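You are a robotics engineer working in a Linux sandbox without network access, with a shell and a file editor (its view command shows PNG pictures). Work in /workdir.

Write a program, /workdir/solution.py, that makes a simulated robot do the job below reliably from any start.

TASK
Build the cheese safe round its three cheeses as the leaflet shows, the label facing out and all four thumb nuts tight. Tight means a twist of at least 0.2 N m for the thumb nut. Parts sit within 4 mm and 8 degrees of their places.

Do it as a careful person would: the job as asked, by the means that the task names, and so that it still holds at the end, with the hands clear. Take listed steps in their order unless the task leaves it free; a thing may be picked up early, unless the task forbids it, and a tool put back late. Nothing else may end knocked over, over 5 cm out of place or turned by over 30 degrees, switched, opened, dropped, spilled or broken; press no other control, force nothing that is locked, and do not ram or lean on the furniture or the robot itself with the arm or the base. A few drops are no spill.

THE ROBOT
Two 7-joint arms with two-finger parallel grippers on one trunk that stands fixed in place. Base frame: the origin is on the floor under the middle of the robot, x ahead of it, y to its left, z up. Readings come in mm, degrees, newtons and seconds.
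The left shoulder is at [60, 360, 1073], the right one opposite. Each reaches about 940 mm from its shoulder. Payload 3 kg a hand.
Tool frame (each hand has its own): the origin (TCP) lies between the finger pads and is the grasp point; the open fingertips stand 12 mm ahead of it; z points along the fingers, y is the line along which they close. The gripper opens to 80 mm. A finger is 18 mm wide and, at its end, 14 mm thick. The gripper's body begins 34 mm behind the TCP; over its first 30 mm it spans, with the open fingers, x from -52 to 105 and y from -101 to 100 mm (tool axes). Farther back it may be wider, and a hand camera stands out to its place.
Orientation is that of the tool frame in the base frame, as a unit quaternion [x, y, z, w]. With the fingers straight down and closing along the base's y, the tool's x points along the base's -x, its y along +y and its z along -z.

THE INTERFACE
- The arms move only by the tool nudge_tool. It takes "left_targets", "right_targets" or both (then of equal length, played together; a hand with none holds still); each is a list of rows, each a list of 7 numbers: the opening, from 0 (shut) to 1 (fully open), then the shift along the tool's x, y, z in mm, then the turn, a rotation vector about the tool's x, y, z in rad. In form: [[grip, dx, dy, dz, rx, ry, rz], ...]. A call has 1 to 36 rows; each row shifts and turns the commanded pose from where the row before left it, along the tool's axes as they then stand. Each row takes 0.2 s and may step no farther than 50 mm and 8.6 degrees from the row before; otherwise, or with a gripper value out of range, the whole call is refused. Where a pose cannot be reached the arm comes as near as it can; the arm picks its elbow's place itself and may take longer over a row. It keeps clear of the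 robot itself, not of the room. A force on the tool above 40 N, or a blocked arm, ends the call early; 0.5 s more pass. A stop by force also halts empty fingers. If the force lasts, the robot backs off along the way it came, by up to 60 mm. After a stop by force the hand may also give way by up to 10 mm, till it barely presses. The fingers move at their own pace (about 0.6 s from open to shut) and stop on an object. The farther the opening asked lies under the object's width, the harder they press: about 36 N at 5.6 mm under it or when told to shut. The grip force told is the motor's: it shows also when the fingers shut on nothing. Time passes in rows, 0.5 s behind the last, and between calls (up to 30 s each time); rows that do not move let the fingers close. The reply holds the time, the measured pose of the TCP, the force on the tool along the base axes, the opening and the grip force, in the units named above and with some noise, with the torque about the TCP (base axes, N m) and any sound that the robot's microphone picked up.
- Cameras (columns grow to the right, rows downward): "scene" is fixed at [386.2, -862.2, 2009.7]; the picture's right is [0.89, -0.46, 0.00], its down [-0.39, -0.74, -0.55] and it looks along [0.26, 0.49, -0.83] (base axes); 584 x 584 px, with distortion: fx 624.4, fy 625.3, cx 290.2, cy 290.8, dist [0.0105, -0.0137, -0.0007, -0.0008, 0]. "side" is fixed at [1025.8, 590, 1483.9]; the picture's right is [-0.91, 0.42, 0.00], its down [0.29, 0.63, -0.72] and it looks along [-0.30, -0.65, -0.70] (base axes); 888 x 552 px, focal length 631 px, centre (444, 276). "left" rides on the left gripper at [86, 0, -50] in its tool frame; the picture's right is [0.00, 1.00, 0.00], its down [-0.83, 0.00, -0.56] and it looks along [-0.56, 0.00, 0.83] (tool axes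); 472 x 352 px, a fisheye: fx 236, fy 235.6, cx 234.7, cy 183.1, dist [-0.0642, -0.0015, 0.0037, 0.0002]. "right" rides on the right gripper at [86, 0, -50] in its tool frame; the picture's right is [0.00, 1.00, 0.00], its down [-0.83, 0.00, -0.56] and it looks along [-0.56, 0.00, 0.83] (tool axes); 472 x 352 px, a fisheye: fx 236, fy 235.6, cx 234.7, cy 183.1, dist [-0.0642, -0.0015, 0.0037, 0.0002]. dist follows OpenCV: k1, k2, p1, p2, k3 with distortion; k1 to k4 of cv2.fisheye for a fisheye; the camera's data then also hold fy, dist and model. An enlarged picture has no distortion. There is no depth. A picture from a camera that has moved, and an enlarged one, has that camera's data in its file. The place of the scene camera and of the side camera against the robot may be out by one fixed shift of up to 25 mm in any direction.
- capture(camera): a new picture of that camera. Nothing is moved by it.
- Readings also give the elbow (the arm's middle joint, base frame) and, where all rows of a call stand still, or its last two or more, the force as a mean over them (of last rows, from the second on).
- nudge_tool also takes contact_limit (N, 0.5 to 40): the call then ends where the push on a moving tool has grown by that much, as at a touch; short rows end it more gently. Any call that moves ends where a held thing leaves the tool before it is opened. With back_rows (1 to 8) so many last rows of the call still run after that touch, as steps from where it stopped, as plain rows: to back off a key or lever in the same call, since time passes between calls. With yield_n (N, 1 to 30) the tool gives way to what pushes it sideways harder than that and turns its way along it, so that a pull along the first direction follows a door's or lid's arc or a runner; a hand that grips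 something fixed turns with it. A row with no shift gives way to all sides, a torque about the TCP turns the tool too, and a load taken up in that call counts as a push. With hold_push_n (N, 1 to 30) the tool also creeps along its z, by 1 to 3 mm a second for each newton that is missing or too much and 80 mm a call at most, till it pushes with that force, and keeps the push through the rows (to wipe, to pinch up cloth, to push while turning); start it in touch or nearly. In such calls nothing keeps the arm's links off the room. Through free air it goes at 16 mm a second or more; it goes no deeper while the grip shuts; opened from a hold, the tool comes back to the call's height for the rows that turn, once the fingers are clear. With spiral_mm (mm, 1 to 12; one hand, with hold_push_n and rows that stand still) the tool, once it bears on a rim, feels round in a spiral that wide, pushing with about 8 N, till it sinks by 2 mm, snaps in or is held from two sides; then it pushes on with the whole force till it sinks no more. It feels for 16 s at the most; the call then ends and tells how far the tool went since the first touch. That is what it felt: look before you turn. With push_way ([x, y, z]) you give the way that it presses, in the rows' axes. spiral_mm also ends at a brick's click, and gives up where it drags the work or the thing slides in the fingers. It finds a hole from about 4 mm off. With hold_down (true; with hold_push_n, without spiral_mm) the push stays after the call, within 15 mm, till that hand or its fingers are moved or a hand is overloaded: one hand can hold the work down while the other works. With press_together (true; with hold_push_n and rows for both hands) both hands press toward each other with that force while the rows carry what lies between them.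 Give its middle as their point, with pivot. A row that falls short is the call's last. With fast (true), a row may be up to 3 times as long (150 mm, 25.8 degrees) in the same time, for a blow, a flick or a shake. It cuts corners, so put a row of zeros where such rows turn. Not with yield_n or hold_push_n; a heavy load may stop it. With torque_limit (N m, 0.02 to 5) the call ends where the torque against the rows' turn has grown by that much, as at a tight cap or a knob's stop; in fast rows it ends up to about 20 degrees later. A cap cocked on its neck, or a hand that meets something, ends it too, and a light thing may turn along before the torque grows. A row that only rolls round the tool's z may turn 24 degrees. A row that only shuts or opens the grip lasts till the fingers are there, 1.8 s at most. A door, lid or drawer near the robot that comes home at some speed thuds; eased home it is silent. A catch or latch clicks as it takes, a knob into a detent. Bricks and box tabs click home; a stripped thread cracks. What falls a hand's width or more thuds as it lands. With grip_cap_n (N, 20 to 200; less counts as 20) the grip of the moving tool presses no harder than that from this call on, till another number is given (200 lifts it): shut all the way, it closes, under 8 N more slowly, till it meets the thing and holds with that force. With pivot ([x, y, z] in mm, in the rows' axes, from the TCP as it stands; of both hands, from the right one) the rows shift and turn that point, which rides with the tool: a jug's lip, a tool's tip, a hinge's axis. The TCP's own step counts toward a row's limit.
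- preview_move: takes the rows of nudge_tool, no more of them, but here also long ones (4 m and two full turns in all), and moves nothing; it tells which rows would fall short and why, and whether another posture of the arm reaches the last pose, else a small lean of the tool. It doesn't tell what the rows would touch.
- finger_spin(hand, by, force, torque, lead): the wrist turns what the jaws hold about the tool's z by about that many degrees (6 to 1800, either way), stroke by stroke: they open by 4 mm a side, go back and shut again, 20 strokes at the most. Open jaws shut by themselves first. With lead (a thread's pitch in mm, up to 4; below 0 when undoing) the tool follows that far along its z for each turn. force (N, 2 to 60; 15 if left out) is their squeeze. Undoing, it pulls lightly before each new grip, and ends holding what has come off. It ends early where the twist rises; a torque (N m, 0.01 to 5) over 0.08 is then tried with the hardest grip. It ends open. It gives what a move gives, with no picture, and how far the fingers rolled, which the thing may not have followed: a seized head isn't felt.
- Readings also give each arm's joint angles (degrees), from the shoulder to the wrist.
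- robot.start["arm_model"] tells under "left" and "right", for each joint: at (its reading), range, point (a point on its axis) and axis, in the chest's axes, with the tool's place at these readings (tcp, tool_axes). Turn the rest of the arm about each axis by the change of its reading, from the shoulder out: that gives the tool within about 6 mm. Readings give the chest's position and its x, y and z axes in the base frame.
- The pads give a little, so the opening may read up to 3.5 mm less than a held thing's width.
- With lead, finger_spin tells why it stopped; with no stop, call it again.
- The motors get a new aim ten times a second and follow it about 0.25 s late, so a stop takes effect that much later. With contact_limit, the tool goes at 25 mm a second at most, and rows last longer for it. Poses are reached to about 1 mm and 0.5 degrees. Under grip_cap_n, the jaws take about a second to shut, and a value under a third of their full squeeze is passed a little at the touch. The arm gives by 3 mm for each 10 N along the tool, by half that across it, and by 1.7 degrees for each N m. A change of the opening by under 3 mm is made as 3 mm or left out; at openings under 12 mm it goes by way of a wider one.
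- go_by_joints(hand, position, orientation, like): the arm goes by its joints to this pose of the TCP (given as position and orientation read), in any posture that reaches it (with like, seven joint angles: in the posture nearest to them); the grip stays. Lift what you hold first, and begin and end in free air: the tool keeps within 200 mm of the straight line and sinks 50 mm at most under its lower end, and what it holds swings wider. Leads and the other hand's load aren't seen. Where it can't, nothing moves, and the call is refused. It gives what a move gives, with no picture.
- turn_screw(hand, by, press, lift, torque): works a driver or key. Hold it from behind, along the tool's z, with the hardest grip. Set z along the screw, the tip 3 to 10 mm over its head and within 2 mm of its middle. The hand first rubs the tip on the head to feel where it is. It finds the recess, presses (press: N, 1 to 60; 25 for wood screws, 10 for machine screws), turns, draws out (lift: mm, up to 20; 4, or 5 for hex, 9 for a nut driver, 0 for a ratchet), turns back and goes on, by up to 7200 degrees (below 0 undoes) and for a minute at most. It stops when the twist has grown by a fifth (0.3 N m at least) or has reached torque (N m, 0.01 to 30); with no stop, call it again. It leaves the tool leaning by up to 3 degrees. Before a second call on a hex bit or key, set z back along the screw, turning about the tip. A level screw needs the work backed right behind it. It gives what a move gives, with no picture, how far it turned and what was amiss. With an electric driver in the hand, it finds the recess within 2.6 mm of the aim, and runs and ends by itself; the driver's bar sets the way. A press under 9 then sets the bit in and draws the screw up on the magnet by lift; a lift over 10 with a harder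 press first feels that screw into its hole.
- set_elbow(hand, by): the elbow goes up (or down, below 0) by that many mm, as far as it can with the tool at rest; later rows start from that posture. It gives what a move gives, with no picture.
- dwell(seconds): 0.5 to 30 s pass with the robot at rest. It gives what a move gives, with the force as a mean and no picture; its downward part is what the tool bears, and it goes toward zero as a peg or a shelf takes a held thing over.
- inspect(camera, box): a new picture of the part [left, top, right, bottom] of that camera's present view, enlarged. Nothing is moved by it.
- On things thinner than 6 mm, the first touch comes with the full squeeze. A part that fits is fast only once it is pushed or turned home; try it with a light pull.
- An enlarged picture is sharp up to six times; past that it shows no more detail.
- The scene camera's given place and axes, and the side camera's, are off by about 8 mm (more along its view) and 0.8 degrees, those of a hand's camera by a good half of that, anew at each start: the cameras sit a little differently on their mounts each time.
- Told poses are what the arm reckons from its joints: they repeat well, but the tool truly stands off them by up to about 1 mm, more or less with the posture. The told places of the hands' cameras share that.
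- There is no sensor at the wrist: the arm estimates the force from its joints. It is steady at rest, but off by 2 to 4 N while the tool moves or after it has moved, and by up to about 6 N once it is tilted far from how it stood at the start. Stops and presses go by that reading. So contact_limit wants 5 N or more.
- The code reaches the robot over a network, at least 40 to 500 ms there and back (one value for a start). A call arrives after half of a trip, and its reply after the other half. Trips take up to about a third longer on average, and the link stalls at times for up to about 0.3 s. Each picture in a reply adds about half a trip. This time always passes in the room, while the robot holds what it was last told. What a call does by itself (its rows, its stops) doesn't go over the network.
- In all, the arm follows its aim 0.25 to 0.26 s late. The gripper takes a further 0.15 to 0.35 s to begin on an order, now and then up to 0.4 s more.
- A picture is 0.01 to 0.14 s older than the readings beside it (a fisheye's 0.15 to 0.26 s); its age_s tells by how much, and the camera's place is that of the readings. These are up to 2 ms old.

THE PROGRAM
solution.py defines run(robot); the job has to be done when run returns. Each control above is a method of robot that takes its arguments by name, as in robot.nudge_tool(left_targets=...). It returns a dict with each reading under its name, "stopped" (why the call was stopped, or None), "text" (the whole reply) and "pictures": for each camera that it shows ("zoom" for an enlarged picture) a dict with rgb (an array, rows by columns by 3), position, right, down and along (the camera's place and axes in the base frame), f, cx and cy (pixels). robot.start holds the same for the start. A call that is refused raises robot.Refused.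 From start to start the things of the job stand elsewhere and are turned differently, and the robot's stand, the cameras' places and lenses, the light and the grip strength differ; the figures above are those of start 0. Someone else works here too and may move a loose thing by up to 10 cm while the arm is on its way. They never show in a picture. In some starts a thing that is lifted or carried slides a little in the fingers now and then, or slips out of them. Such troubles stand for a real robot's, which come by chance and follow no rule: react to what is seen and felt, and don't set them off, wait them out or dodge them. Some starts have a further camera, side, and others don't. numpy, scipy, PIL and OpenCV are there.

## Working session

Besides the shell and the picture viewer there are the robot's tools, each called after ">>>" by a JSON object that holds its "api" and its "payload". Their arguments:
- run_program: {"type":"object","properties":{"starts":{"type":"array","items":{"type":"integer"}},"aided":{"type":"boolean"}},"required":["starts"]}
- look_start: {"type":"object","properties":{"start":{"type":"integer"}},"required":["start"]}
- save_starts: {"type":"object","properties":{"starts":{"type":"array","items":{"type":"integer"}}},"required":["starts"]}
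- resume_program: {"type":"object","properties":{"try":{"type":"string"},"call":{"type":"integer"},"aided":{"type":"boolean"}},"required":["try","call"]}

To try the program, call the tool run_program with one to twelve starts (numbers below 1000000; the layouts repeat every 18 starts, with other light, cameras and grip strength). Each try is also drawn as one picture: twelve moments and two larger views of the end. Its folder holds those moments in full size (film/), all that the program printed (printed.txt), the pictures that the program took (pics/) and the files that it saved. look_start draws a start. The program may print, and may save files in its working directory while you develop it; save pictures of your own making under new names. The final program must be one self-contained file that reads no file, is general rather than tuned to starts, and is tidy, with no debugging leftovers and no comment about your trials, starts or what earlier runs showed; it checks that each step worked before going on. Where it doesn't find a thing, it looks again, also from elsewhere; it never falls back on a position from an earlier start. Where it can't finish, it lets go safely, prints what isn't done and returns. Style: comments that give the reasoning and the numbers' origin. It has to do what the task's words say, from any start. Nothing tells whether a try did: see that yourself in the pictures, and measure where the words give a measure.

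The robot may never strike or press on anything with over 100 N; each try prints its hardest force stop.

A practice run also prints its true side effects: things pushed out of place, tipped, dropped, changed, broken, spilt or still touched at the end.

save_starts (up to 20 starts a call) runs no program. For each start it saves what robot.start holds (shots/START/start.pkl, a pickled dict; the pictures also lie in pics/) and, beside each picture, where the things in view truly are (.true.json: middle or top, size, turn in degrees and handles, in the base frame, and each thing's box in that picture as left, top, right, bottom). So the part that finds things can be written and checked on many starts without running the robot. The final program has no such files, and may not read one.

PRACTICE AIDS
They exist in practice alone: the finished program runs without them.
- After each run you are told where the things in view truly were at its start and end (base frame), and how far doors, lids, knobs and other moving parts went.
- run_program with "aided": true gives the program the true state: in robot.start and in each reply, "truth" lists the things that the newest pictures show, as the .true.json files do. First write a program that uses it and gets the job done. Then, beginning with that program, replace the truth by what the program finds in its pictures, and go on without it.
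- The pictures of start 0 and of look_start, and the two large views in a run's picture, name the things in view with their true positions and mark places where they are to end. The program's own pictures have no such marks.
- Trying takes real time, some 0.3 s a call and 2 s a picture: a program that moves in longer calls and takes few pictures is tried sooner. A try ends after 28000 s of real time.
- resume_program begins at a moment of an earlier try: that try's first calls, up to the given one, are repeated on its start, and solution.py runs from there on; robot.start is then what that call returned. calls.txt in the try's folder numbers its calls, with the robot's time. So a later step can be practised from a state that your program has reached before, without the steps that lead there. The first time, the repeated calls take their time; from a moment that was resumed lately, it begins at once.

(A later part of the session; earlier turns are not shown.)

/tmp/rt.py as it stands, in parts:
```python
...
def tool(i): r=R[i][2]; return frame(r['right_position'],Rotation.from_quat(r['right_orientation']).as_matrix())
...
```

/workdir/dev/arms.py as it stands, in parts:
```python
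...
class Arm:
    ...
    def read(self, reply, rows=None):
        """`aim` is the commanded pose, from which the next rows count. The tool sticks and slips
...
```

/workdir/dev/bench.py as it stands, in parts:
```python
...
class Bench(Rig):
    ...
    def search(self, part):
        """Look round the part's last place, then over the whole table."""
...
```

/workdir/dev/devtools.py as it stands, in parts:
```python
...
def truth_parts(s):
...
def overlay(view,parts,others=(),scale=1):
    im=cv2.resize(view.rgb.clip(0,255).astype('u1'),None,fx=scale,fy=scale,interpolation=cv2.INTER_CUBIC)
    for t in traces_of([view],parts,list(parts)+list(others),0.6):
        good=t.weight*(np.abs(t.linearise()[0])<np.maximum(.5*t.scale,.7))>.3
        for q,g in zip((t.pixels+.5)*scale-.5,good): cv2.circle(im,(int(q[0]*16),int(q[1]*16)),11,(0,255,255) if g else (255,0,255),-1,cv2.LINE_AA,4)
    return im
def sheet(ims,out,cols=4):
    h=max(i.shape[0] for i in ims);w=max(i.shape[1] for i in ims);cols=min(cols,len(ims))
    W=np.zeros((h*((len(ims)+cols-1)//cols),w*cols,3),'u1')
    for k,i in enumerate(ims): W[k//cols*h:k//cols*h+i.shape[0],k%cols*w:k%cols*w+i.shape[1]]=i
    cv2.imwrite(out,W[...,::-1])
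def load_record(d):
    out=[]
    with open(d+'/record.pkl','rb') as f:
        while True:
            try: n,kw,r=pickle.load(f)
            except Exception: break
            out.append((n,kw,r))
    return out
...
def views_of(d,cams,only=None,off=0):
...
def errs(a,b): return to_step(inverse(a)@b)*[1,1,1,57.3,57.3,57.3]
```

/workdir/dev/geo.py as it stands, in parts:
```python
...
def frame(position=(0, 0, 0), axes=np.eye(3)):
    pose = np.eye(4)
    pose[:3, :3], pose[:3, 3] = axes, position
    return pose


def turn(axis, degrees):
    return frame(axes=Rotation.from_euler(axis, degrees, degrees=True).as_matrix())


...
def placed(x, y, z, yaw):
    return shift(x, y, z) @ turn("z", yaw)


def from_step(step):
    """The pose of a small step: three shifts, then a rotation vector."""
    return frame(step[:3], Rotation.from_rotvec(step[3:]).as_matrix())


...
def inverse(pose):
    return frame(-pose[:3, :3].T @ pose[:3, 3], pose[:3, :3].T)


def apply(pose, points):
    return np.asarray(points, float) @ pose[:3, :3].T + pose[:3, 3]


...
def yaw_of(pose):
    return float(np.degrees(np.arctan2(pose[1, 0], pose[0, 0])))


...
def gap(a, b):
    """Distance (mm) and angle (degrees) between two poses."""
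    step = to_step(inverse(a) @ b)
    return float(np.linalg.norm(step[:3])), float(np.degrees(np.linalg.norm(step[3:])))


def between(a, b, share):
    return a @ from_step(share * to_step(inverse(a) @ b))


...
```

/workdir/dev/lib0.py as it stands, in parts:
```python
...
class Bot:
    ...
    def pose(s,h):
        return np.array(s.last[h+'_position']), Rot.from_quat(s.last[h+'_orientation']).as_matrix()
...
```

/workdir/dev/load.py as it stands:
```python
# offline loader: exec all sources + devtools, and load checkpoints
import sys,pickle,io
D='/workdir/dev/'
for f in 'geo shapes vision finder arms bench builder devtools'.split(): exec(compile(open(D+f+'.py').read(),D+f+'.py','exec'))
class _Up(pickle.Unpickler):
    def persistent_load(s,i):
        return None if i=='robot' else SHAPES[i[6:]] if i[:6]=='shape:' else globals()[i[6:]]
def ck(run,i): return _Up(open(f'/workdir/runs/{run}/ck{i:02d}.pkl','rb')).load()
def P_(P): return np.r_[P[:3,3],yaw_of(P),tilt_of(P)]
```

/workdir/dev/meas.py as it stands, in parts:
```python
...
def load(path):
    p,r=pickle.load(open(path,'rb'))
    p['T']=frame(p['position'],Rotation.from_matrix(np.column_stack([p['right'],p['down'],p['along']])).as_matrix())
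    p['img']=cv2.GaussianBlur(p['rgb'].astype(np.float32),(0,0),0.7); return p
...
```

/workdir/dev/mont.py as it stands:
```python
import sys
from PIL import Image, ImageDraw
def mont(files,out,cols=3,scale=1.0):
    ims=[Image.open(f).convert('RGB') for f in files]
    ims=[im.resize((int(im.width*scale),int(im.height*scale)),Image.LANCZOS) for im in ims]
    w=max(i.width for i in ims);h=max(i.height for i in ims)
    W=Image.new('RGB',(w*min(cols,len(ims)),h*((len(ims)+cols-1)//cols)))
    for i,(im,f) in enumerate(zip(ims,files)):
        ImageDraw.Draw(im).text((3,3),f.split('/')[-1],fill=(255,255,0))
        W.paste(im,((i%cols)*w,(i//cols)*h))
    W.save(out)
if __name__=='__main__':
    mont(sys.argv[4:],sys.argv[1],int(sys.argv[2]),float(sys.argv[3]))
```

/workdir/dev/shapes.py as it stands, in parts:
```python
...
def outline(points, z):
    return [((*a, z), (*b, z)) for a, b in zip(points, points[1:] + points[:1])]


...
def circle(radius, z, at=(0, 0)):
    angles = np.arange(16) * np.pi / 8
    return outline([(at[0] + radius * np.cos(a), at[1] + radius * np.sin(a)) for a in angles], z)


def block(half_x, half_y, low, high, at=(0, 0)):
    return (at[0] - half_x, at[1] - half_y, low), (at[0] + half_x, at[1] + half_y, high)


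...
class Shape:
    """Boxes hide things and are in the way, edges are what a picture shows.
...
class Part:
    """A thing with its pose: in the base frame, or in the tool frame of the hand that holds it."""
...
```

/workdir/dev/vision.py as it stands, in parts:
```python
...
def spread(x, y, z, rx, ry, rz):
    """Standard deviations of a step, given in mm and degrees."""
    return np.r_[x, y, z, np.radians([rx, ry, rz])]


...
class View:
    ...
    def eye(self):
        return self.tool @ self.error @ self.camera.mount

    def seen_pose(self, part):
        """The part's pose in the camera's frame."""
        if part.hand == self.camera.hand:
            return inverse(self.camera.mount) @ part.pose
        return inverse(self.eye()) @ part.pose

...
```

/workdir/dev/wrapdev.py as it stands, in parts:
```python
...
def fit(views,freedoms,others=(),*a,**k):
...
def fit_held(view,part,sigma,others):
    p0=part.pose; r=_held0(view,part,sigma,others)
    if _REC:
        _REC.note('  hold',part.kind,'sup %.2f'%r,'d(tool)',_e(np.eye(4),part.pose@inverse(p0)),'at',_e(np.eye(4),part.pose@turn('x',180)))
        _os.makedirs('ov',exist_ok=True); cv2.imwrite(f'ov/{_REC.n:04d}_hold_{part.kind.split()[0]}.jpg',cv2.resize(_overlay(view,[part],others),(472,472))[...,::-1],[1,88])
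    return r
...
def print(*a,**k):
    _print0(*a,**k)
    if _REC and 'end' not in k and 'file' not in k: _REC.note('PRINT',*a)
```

View /tmp/s.png

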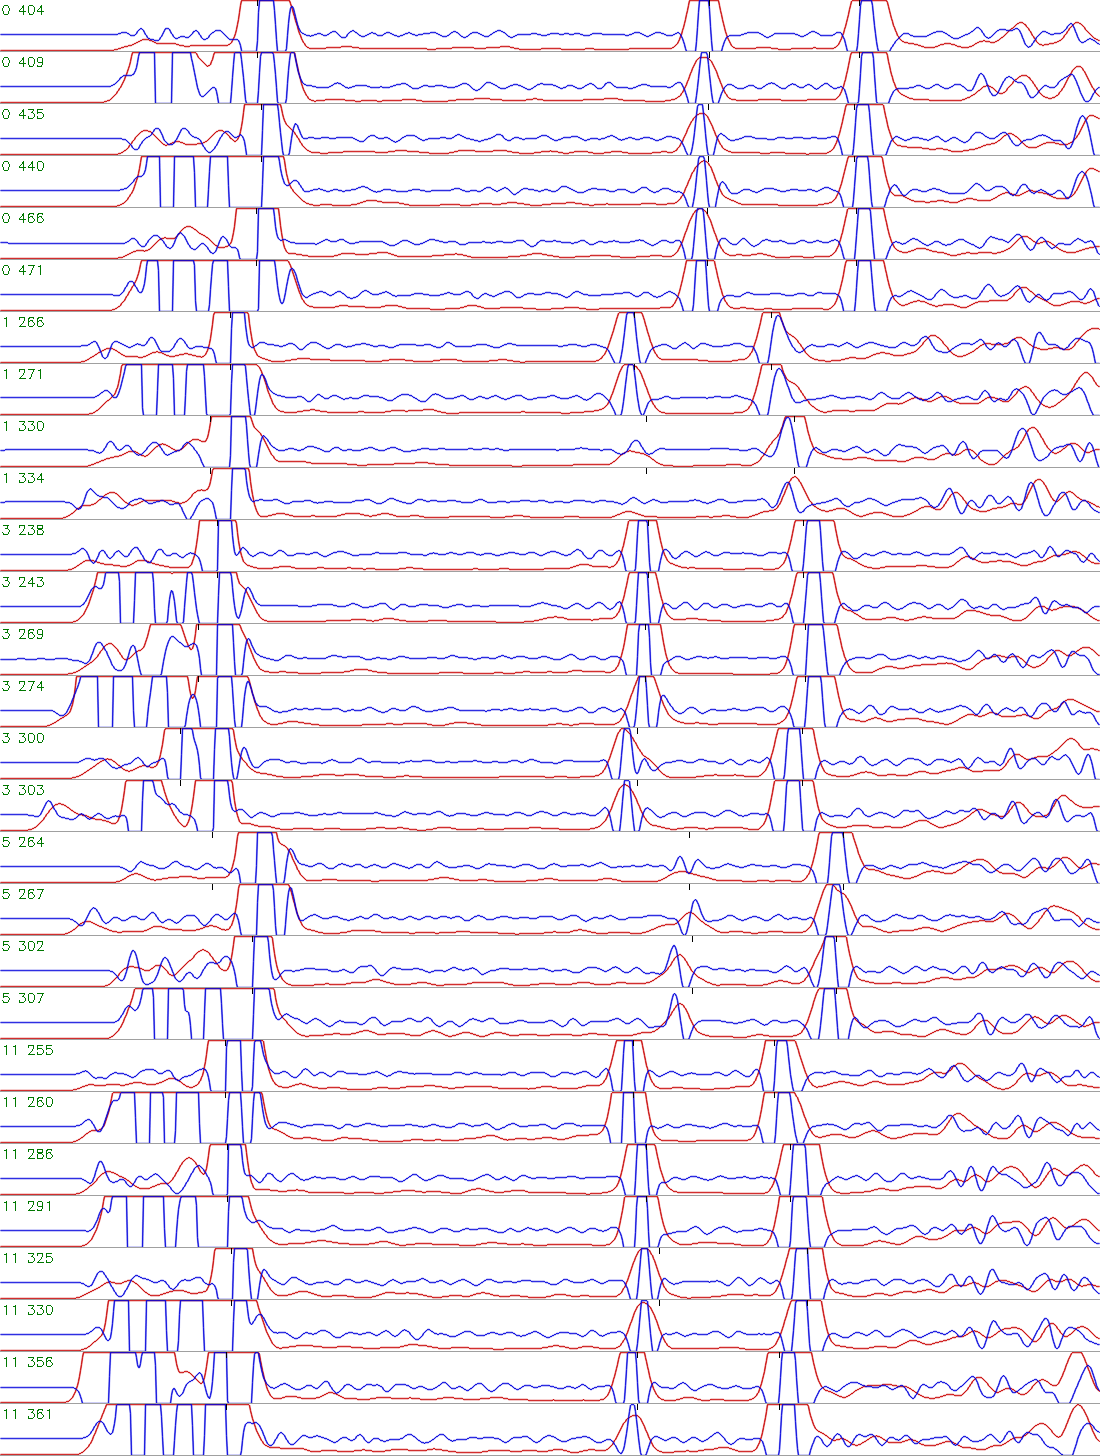

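```bash
cd /workdir; F=""; for s in 0 1 3 5 11; do for c in $(awk '/===== 12 /{p=1} p' runs/012_start$s/log.txt | grep "fit post" | sed 's/\[\([0-9]*\) .*/\1/' | uniq | head -2); do F="$F runs/012_start$s/ov/$(printf %04d $c)_post.jpg"; done; done; python3 dev/mont.py /tmp/s.png 2 0.85 $(echo $F | cut -d' ' -f1-8); for s in 0 1 3 5 11; do echo == $s;  awk '/===== 8 /{p=1} p' runs/012_start$s/log.txt | grep "fit post" | grep -v "at \[.*7[34][0-9]\.[0-9]* .*\]" | head -12| cut -c1-140; done
```

```text
== 0
[354 433]   fit post  sup 0.92 d [ 0.14  0.41 -1.14  0.02 -0.17  0.03] at [ 608.66 -547.31  752.76    2.69    0.17]
[386 474]   fit post  sup 0.98 d [-0.1   0.5  -0.61  0.07  0.14 -0.23] at [ 599.84 -357.54  752.92  -87.61    0.16]
[438 553]   fit post  sup 0.73 d [ 1.1   0.31 -0.17  0.05 -0.05 -1.82] at [ 609.68 -546.56  753.63    0.72    0.08]
[469 599]   fit post  sup 0.76 d [ 0.97  0.89 -0.13  0.05 -0.01  1.31] at [ 600.8  -357.79  753.46  -86.34    0.05]
[497 626]   fit post  sup 0.97 d [-1.07 -0.89 -0.05 -0.01  0.   -2.23] at [ 600.53 -356.72  753.53  -88.8     0.01]
[505 632]   fit post  sup 0.97 d [-0.08 -0.04 -0.05 -0.    0.    0.1 ] at [ 600.37 -356.88  753.44  -88.73    0.  ]
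[515 641]   fit post  sup 0.97 d [ 0.14  0.02 -0.05 -0.01  0.    0.12] at [ 600.54 -356.74  753.2   -88.64    0.01]
[528 650]   fit post  sup 0.93 d [ 0.11 -1.16 -0.01 -0.01  0.    0.09] at [ 599.71 -356.79  753.35  -88.61    0.01]
[559 684]   fit post  sup 0.97 d [ 0.15  0.61 -0.04 -0.    0.   -1.41] at [ 600.32 -356.79  753.34  -90.08    0.01]
== 1
[208 288]   fit post  sup 0.93 d [-1.11 -0.76 -1.51  0.15  0.02 -0.62] at [ 600.44 -528.91  752.45   -1.85    0.15]
[248 343]   fit post  sup 0.84 d [ 0.8  -0.36 -1.16 -0.14  0.04  0.52] at [ 605.22 -338.47  753.27  -90.7     0.15]
== 3
[188 298]   fit post  sup 0.99 d [-0.63  2.08 -1.07  0.4  -0.02 -0.13] at [ 597.39 -547.42  753.35   -2.      0.4 ]
[220 349]   fit post  sup 0.94 d [-0.34 -1.61 -0.57 -0.28  0.08 -0.56] at [ 602.   -358.93  754.05  -92.45    0.29]
[272 439]   fit post  sup 0.78 d [ 0.96 -1.61 -0.11  0.   -0.01  0.19] at [ 598.11 -548.72  755.13   -1.96    0.01]
[306 494]   fit post  sup 0.78 d [-0.2   1.96 -0.1  -0.   -0.01  0.75] at [ 603.28 -358.34  755.06  -91.77    0.01]
[329 529]   fit post  sup 0.80 d [-0.08 -0.12 -0.12 -0.    0.    0.18] at [ 603.44 -358.54  755.03  -91.51    0.  ]
[346 556]   fit post  sup 0.78 d [-0.07  0.25 -0.07 -0.02 -0.01  0.18] at [ 603.18 -358.4   754.74  -91.34    0.02]
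== 5
[178 250]   fit post  sup 0.94 d [-0.31 -0.62 -1.    0.    0.07 -0.46] at [ 753.21 -346.25  753.34  174.99    0.07]
[210 302]   fit post  sup 0.90 d [ 0.43 -1.87 -1.83 -0.09  0.19  0.38] at [ 598.27 -526.55  752.37   -4.28    0.21]
[246 352]   fit post  sup 0.94 d [ 0.49 -2.25 -1.36 -0.26 -0.05  0.23] at [ 611.63 -335.38  752.82  -94.45    0.27]
[270 388]   fit post  sup 0.96 d [ 0.57  0.11 -0.07  0.    0.02  0.88] at [ 753.94 -347.02  754.59  175.48    0.02]
[305 441]   fit post  sup 0.63 d [ 1.26  2.77 -0.16  0.03 -0.06 -0.39] at [ 598.74 -523.98  754.6    -5.      0.07]
[324 470]   fit post  sup 0.55 d [-0.63 -0.16 -0.12  0.04  0.02 -2.62] at [ 598.1  -524.2   754.61   -7.63    0.04]
[345 500]   fit post  sup 0.54 d [-0.04 -0.08 -0.1   0.02  0.01  1.41] at [ 598.29 -524.06  754.54   -6.14    0.02]
[364 525]   fit post  sup 0.52 d [-0.    0.15 -0.07  0.    0.01  0.26] at [ 598.84 -524.43  754.35   -5.74    0.01]
[391 559]   fit post  sup 0.57 d [-0.11  0.29 -0.08  0.01  0.01  0.18] at [ 599.11 -524.25  754.54   -5.49    0.01]
[404 580]   fit post  sup 0.52 d [-0.12 -0.15 -0.09 -0.    0.    4.63] at [ 600.36 -526.27  754.67   -0.28    0.  ]
== 11
[161 203]   fit post  sup 0.99 d [-0.4  -1.34 -0.52 -0.21  0.1  -0.17] at [ 756.72 -352.88  753.25  174.88    0.24]
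[205 261]   fit post  sup 0.98 d [-0.23 -0.2  -0.53  0.23 -0.18 -0.05] at [ 599.58 -531.5   753.25   -5.11    0.29]
[237 305]   fit post  sup 0.94 d [ 0.21  0.39 -1.07  0.13 -0.04 -0.11] at [ 616.97 -342.08  752.98  -95.15    0.13]
[258 334]   fit post  sup 1.00 d [ 0.48  0.89 -0.07  0.    0.01 -0.15] at [ 756.25 -354.36  753.91  174.52    0.01]
[289 380]   fit post  sup 0.77 d [ 0.07  1.99 -0.11  0.02 -0.04 -2.52] at [ 599.67 -530.14  754.25   -7.63    0.04]
[328 432]   fit post  sup 0.74 d [-0.11 -0.4  -0.08  0.04  0.01  0.44] at [ 616.45 -341.96  754.26  -94.62    0.04]
[328 432]   fit post  sup 0.99 d [-0.76  1.35 -0.02  0.02 -0.01  0.63] at [ 756.53 -354.87  754.26  175.38    0.02]
[359 478]   fit post  sup 0.89 d [ 0.42 -1.2  -0.17  0.01 -0.07  0.49] at [ 615.68 -342.64  753.87  -94.27    0.07]
[359 478]   fit post  sup 0.98 d [-0.05 -1.7  -0.04 -0.   -0.05  0.87] at [ 599.82 -531.36  754.07   -6.78    0.05]
```

View /tmp/s.png

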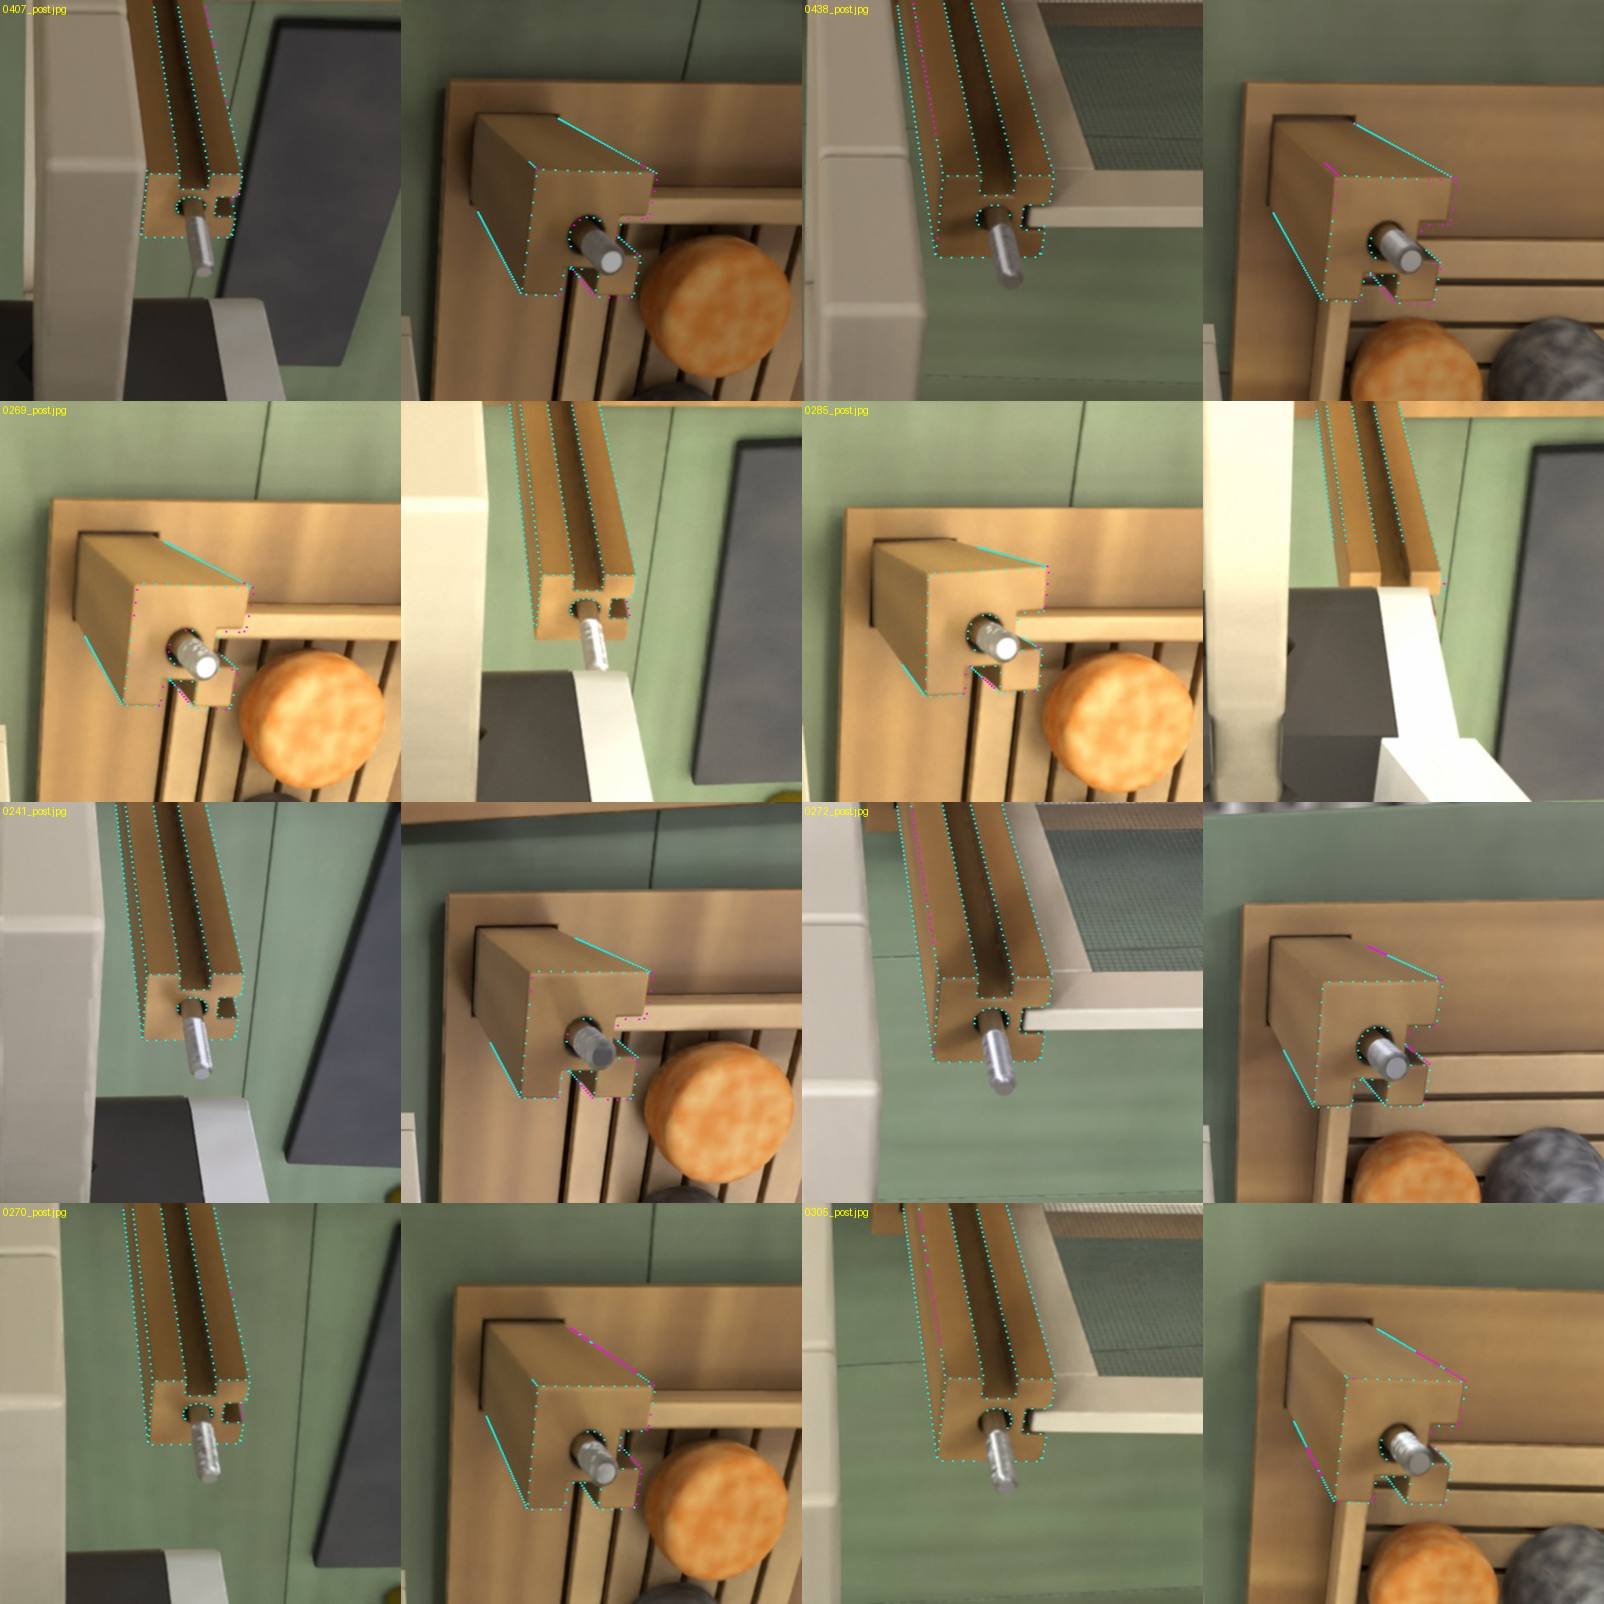

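```bash
cd /workdir; cat > /tmp/a.py <<'E'
exec(open('/workdir/dev/load.py').read())
import re
for s in (0,3,7):
    print([(p.kind,round(yaw_of(p.pose))) for p in truth_parts(s) if 'cheese' in p.kind or p.kind in('slate','base','labelled panel')])
def top_shape(h,g):
    section = [(-h, -h), (h, -h), (h, -g), (7, -g), (7, g), (h, g),(h, h), (g, h), (g, 7), (-g, 7), (-g, h), (-h, h)]
    return Shape([block(12,12,120,129)],outline(section,130)+circle(4.1,130),spacing=1.2)
TOP=top_shape(12.9,4.1)
ims=[]
for s in (0,1,3,5,11):
    run=f'012_start{s}'
    b=ck(run,12); cams={a.name:a.camera for a in b.arms}
    L=open(f'/workdir/runs/{run}/log.txt').read().split('===== 12')[1].split('\n')
    rows={}
    for l in L:
        m=re.match(r'\[(\d+) \d+\]\s+fit post  sup (\S+) d \[(.*?)\] at \[(.*?)\]',l)
        if m: rows.setdefault(int(m[1]),[]).append(np.array(m[4].split(),float))
    keys=list(rows)[:3]
    V=views_of('/workdir/runs/'+run,cams,set(keys)|set(k-1 for k in keys))
    for c in keys:
        for v,at in zip((V[c-1],V[c]),rows[c]):
            p=Part('post',placed(at[0],at[1],754,at[3]),shape=TOP); P0=p.pose
            d=np.linalg.norm(apply(v.seen_pose(p),(0,0,130)))
            res=[]
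            for sz in (0.5,3):
                p.pose=P0; r=fit([v],{p:spread(2,2,sz,.1,.1,3)},[b.base],3)[p]
                res.append(np.r_[r,errs(v.tool,v.tool@np.eye(4))[:0],(inverse(v.tool)@p.pose)[:3,3]-(inverse(v.tool)@P0)[:3,3],errs(P0,p.pose)[5]])
                if sz==.5 and d<170: ims.append(overlay(v,[p],[b.base]))
            print(s,c,'near' if d<170 else 'far ',*res)
sheet(ims[:12],'/tmp/s.png',4)
E
python3 /tmp/a.py
```

```text
[('base', -88), ('goat cheese', -89), ('ashed cheese', -89), ('washed cheese', -89), ('labelled panel', 9)]
[('base', -70), ('goat cheese', -96), ('ashed cheese', -96), ('washed cheese', -96), ('labelled panel', 4)]
[('base', -101), ('goat cheese', -96), ('ashed cheese', -96), ('washed cheese', -96), ('labelled panel', 0)]
0 407 far  [ 1.    0.07  0.19 -0.02 -0.24] [ 0.81  0.95 -0.07 -0.78 -0.32]
0 407 far  [ 0.96  0.42 -0.34  0.28  1.2 ] [ 0.96  0.26 -0.12  1.2   1.3 ]
0 438 far  [ 0.96  0.52 -0.19 -0.13 -0.58] [ 0.94  1.1  -0.36 -0.76 -0.57]
0 438 far  [ 0.92  0.41 -0.6   0.23  1.84] [ 1.    0.21 -0.38  1.44  1.92]
0 469 far  [ 0.99  0.46  0.07 -0.13  0.64] [ 0.98  1.2   0.28 -1.    0.52]
0 469 far  [ 0.95  0.44  0.25  0.35 -1.04] [ 0.96  0.26  0.08  1.33 -1.08]
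1 269 far  [ 0.96  0.21 -0.55  0.2   1.67] [ 0.95  0.11 -0.41  0.81  1.68]
1 269 far  [ 1.   -0.28  0.08  0.09 -0.2 ] [ 1.   -0.66  0.15  0.47 -0.23]
1 285 far  [ 0.95  0.08 -0.19  0.21  0.76] [ 0.96 -0.09 -0.03  0.95  0.8 ]
1 285 far  [0. 0. 0. 0. 0.] [0. 0. 0. 0. 0.]
3 241 far  [ 1.   -0.6   0.07  0.05 -0.41] [ 1.   -0.76  0.11  0.2  -0.39]
3 241 far  [ 1.    0.09 -0.39  0.32  1.62] [ 1.   -0.02 -0.23  1.02  1.65]
3 272 far  [ 0.98 -0.68  0.25 -0.08 -0.4 ] [ 0.98  0.86 -0.27 -1.89 -0.37]
3 272 far  [ 1.   -0.05  0.    0.01 -0.16] [ 1.   -0.2   0.26  1.63  0.14]
3 306 far  [ 0.99 -0.78 -0.26  0.05  0.6 ] [ 0.99 -0.83 -0.28  0.12  0.59]
3 306 far  [ 0.99 -0.02 -0.13 -0.06 -0.55] [ 0.98  0.02 -0.08 -0.36 -0.5 ]
5 270 far  [ 1.   -0.79  0.25  0.15 -0.42] [ 1.   -1.24  0.34  0.59 -0.38]
5 270 far  [ 0.98  0.01 -0.11  0.12 -0.27] [ 0.98 -0.04 -0.03  0.49 -0.25]
5 305 far  [ 1.   -0.31  0.14  0.04 -0.66] [ 1.   -0.43  0.17  0.17 -0.64]
5 305 far  [ 0.91  0.14 -0.21  0.31  0.87] [ 0.92 -0.27  0.35  2.91  0.53]
5 324 far  [ 0.99 -0.43  0.23  0.06 -0.31] [ 0.99 -0.62  0.28  0.29 -0.29]
5 324 far  [ 0.98 -0.13 -0.06  0.13  0.43] [ 0.99 -0.37  0.26  2.04  0.71]
11 258 far  [ 1.    0.09 -0.33  0.19  0.7 ] [ 1.    0.02 -0.23  0.66  0.7 ]
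11 258 far  [ 1.   -0.02  0.07  0.13 -0.19] [ 1.   -0.5   0.17  0.59 -0.16]
11 289 far  [ 1.    0.2  -0.35  0.23  1.95] [ 1.    0.05 -0.16  1.24  2.  ]
11 289 far  [ 0.98 -0.06  0.15  0.08 -0.39] [ 0.98 -0.44  0.25  0.51 -0.35]
11 328 far  [ 0.99  0.17 -0.14  0.28 -0.37] [ 0.99  0.05 -0.31  0.99 -0.41]
11 328 far  [ 1.   -0.11  0.07 -0.16  0.94] [ 1.    0.78  0.36 -1.22  0.89]Traceback (most recent call last):
  File "/tmp/a.py", line 30, in <module>
    sheet(ims[:12],'/tmp/s.png',4)
    ~~~~~^^^^^^^^^^^^^^^^^^^^^^^^^
  File "/workdir/dev/devtools.py", line 25, in sheet
    h=max(i.shape[0] for i in ims);w=max(i.shape[1] for i in ims);cols=min(cols,len(ims))
ValueError: max() iterable argument is empty
```

```bash
cd /workdir; cat > /tmp/a.py <<'E'
exec(open('/workdir/dev/load.py').read())
import re
ims=[]
for s in range(6):
    run=f'013_start{s}'
    b=ck(run,1); cams={a.name:a.camera for a in b.arms}
    L=open(f'/workdir/runs/{run}/log.txt').read()
    m=re.search(r'\[(\d+) \d+\] held \[(.*?)\]',L)
    if not m: continue
    c=int(m[1])+1; at=np.array(m[2].split(),float)
    P=from_step(at/[1,1,1,57.3,57.3,57.3])@turn('x',180)
    V=views_of('/workdir/runs/'+run,cams,set(range(c,c+16)))
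    for k in [c,list(V)[-1] if 0 else [k for k in V if k>c][4]]:
      v=V[k]; out=[]
      for sig in (spread(2,.7,3,.01,.01,.01),spread(.01,.7,3,.01,3,.01)):
        p=Part('nut',P,'right'); r=fit_held(v,p,sig,[]); out.append(np.r_[r,errs(np.eye(4),p.pose@inverse(P))[[0,1,2,4]]])
        if sig[0]>1: ims.append(overlay(v,[p]))
      print(s,k,at[:3],*out)
    print('\n'.join(l[:130] for l in L.split('\n') if 'fit nut' in l)[-5*131:])
sheet(ims,'/tmp/s.png',4)
E
python3 /tmp/a.py
```

```text
0 30 [-0.25 -0.   15.1 ] [ 0.97  2.4   0.55 -1.21 -0.  ] [0.93 0.   0.43 0.49 2.42]
0 40 [-0.25 -0.   15.1 ] [ 0.95  2.39  0.56 -1.2  -2.  ] [ 0.84  0.    0.7   1.04 -9.48]
  0.  ]
[19 16]   fit nut  sup 0.76 d [-1.04 -1.41 -0.11  0.   -0.    0.  ] at [598.96  32.59 739.89   0.     0.01]
[22 34]   fit nut  sup 0.96 d [ 0.32 -0.48  0.16 -0.   -0.   -0.  ] at [620.8  -20.65 740.12  -0.     0.  ]
[26 41]   fit nut  sup 0.92 d [-1.59  0.06  0.    0.   -0.   -0.  ] at [619.21 -20.59 740.12  -0.     0.  ]
[26 41]   fit nut  sup 0.91 d [ 0.29 -0.83 -0.   -0.   -0.   -0.  ] at [619.5  -21.41 740.12  -0.     0.  ]
[26 41]   fit nut  sup 0.82 d [-0.    0.16 -0.   -0.   -0.   -0.  ] at [619.5  -21.26 740.12  -0.     0.01]
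[26 41]   fit nut  sup 0.86 d [-0.96 -0.36  0.35  0.    0.   -0.  ] at [619.83 -21.01 740.47  -0.     0.  ]
2 31 [ 0.33 -0.   14.8 ] [ 0.94  0.42  0.69 -0.81 -0.  ] [ 0.94 -0.    0.64 -0.44 -1.27]
2 41 [ 0.33 -0.   14.8 ] [ 0.94  1.61  0.64 -1.9  -2.  ] [ 0.91 -0.    0.52 -0.66 -5.02]
  0.  ]
[20 21]   fit nut  sup 0.73 d [-1.05 -2.08 -0.15  0.   -0.   -0.  ] at [698.95  69.92 739.85  -0.     0.  ]
[23 38]   fit nut  sup 0.85 d [ 1.55  0.45  0.1   0.    0.   -0.  ] at [612.93  -1.79 739.99  -0.     0.  ]
[27 45]   fit nut  sup 0.97 d [-0.75  0.03 -0.    0.   -0.   -0.  ] at [612.18  -1.76 739.99  -0.     0.  ]
[27 45]   fit nut  sup 0.99 d [ 0.04 -0.05 -0.    0.   -0.   -0.  ] at [612.23  -1.81 739.99  -0.     0.  ]
[27 45]   fit nut  sup 0.98 d [ 0.01  0.04 -0.    0.   -0.   -0.  ] at [612.24  -1.77 739.99  -0.     0.01]
[27 45]   fit nut  sup 0.97 d [-0.43 -0.05  1.01  0.   -0.   -0.  ] at [612.5   -1.84 740.99  -0.     0.01]
3 28 [-0.08 -0.   14.8 ] [ 0.93  1.46  0.14 -0.8   2.  ] [ 0.87  0.   -0.03  0.48 -0.83]
3 38 [-0.08 -0.   14.8 ] [ 0.95  2.8   0.28 -2.2   2.  ] [0.74 0.   0.23 0.04 6.22]
  0.  ]
[17 18]   fit nut  sup 0.87 d [-0.75  0.05 -0.15  0.   -0.    0.  ] at [603.25   0.05 739.85   0.     0.  ]
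[20 36]   fit nut  sup 0.78 d [ 0.56 -0.06  0.1   0.    0.    0.  ] at [591.99 -51.13 739.94   0.     0.  ]
[24 44]   fit nut  sup 0.98 d [-0.65  0.16 -0.    0.   -0.    0.  ] at [591.34 -50.97 739.94   0.     0.  ]
[24 44]   fit nut  sup 0.92 d [ 0.17 -0.14 -0.   -0.    0.    0.  ] at [591.51 -51.11 739.94   0.     0.  ]
[24 44]   fit nut  sup 0.92 d [-0.16  0.15 -0.   -0.   -0.    0.  ] at [591.35 -50.97 739.94   0.     0.01]
[24 44]   fit nut  sup 0.96 d [-0.39  0.04  0.92 -0.   -0.    0.  ] at [591.61 -51.09 740.86   0.     0.  ]
5 31 [ 0.46 -0.   15.6 ] [ 0.97  2.44  0.4  -1.94 -2.  ] [ 0.89 -0.    0.35 -0.32 -1.93]
5 41 [ 0.46 -0.   15.6 ] [ 0.96  1.47  0.41 -1.25 -0.  ] [ 0.94  0.    0.41  0.1  -5.8 ]
  0.  ]
[20 17]   fit nut  sup 0.90 d [-0.04 -1.25 -0.04 -0.   -0.01  0.  ] at [669.96  34.75 739.96   0.     0.01]
[23 36]   fit nut  sup 0.96 d [ 1.63  0.72  0.19 -0.   -0.   -0.  ] at [622.99 -15.29 740.18  -0.     0.  ]
[27 43]   fit nut  sup 0.93 d [-0.53  0.03 -0.   -0.   -0.    0.  ] at [622.46 -15.25 740.18   0.     0.  ]
[27 43]   fit nut  sup 0.97 d [ 0.09  0.06 -0.   -0.    0.    0.  ] at [622.55 -15.2  740.18   0.     0.  ]
[27 43]   fit nut  sup 0.95 d [-0.04 -0.03 -0.   -0.   -0.    0.  ] at [622.51 -15.23 740.18   0.     0.01]
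[27 43]   fit nut  sup 0.94 d [-0.31  0.01  0.08 -0.    0.    0.  ] at [622.68 -15.28 740.26  -0.     0.  ]
```

View /tmp/s.png

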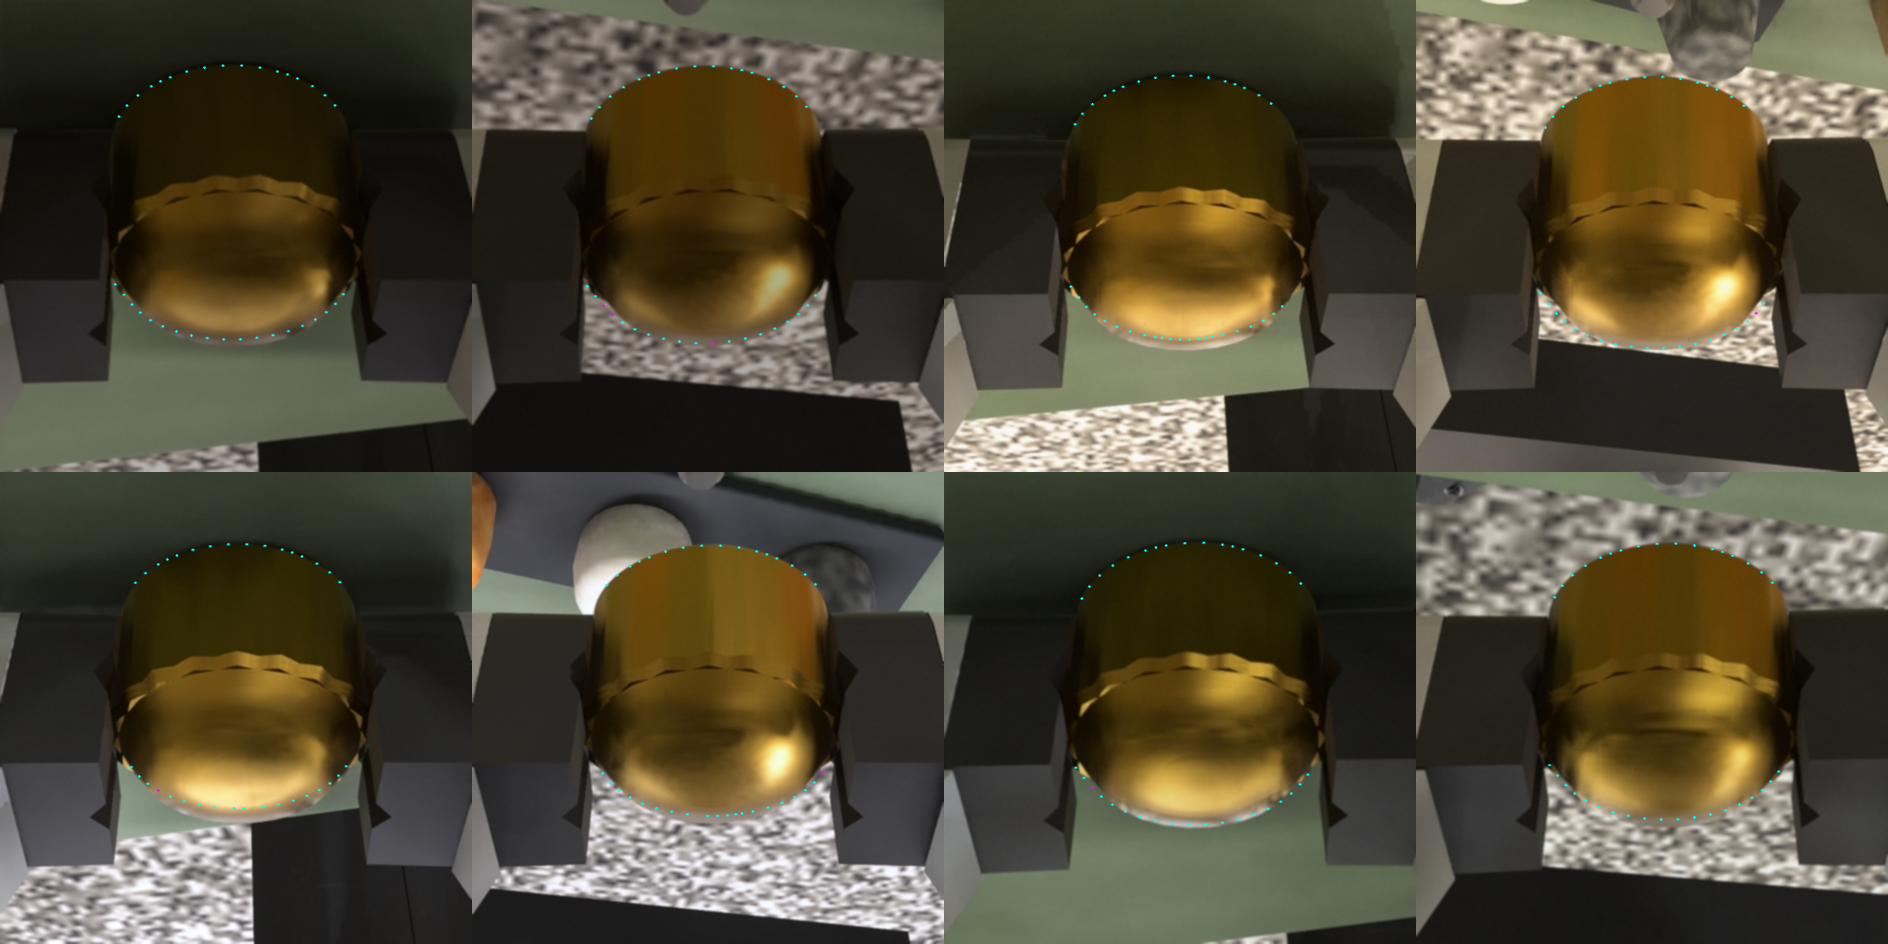

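```bash
cd /workdir; cat > /tmp/a.py <<'E'
exec(open('/workdir/dev/load.py').read())
# true commanded pose = sum of rows since last stop; compare with reading
E_=[]
for s in (0,1,2,3,5,11):
    R=load_record(f'/workdir/runs/012_start{s}')
    def P(r): return frame(r['right_position'],Rotation.from_quat(r['right_orientation']).as_matrix())
    C=P(R[0][2]); prev=None; clean=True
    for i,(n,kw,r) in enumerate(R[1:],1):
        if n!='nudge_tool' or isinstance(r,str) or 'right_targets' not in kw: continue
        C0=C
        for row in kw['right_targets']: C=C@from_step(np.array(row[1:]))
        if r['stopped'] or any('out of' in k for k in r): break
        e=errs(C,P(r)); d=gap(C0,C)
        free=np.abs(r['right_contact_force']).max()<3
        if prev is not None and free and 3<d[0]<25 and d[1]<1: E_.append(np.r_[prev,e])
        prev=e if free else None
E_=np.array(E_); print(len(E_)); print('mean',E_.mean(0)); print('sd',E_.std(0)); print('sd of change',(E_[:,6:]-E_[:,:6]).std(0))
for name,pt in (('near',(42,0,115)),('far',(-132,0,115)),('post',(0,0,122))):
    f=lambda e: e[:,:3]+np.cross(np.radians(e[:,3:]),pt)
    a,b=f(E_[:,:6]),f(E_[:,6:]); ar=np.cross(np.radians(E_[:,3:6]),pt)
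    print(name,'raw',b.std(0),'minus prev',(b-a).std(0),'minus half',(b-.5*a).std(0),'minus rot',(b-ar).std(0))
E
python3 /tmp/a.py
```

```text
104
mean [-0.54 -0.03  0.37 -0.   -0.03  0.03 -0.5  -0.1   0.38 -0.02 -0.03  0.02]
sd [0.74 0.72 0.77 0.16 0.15 0.18 0.78 0.73 0.77 0.17 0.15 0.16]
sd of change [0.38 0.36 0.61 0.1  0.09 0.14]
near raw [0.9  0.84 0.78] minus prev [0.42 0.47 0.61] minus half [0.55 0.54 0.59] minus rot [0.8  0.78 0.78]
far raw [0.9  0.93 0.85] minus prev [0.42 0.47 0.65] minus half [0.55 0.57 0.62] minus rot [0.8  0.75 0.8 ]
post raw [0.91 0.85 0.77] minus prev [0.42 0.45 0.61] minus half [0.56 0.53 0.58] minus rot [0.8  0.75 0.77]
```

```bash
cd /workdir; cat > /tmp/a.py <<'E'
exec(open('/workdir/dev/load.py').read())
RS=[[(n,kw,{k:v for k,v in r.items() if k!='pictures'}) for n,kw,r in load_record(f'/workdir/runs/012_start{s}') if not isinstance(r,str) and n in('start','nudge_tool')] for s in (0,1,2,3,5,11)]
def P(r): return frame(r['right_position'],Rotation.from_quat(r['right_orientation']).as_matrix())
for g in (.25,.4,.55,.7,.85,1):
    E_=[];F=[]
    for R in RS:
        C=P(R[0][2]); prev=False
        for n,kw,r in R[1:]:
            if 'right_targets' not in kw: continue
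            C0=C
            for row in kw['right_targets']: C=C@from_step(np.array(row[1:]))
            if r['stopped'] or any('out of' in k for k in r): C=P(r); prev=False; continue
            e=errs(C,P(r)); d=gap(C0,C); free=np.abs(r['right_contact_force']).max()<4
            if prev and free and 3<d[0]<25 and d[1]<1: E_.append(e)
            if prev and free and d[0]>100: F.append(e)
            prev=free; C=between(C,P(r),g if free else 0)
    E_=np.array(E_); rms=lambda a:np.sqrt((a**2).mean(0))
    print(g,len(E_),rms(E_),*[rms(E_[:,:3]+np.cross(np.radians(E_[:,3:]),pt))[:2] for pt in((42,0,115),(-132,0,115))],'long',rms(np.array(F)))
E
python3 /tmp/a.py
```

```text
0.25 359 [0.97 0.44 0.55 0.14 0.16 0.18] [1.05 0.49] [1.05 0.69] long [2.9  3.3  0.66 0.17 0.21 3.27]
0.4 359 [0.4  0.41 0.54 0.14 0.16 0.15] [0.53 0.48] [0.53 0.58] long [0.78 0.86 0.7  0.17 0.17 1.9 ]
0.55 359 [0.39 0.39 0.53 0.13 0.15 0.14] [0.52 0.47] [0.52 0.56] long [0.63 0.71 0.73 0.17 0.17 1.04]
0.7 359 [0.4  0.38 0.54 0.13 0.15 0.14] [0.52 0.47] [0.52 0.54] long [0.64 0.75 0.76 0.18 0.17 0.49]
0.85 359 [0.42 0.37 0.56 0.12 0.15 0.14] [0.53 0.47] [0.53 0.54] long [0.67 0.79 0.79 0.18 0.18 0.22]
1 359 [0.45 0.38 0.6  0.13 0.15 0.15] [0.55 0.49] [0.55 0.56] long [0.71 0.82 0.83 0.19 0.18 0.19]
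```

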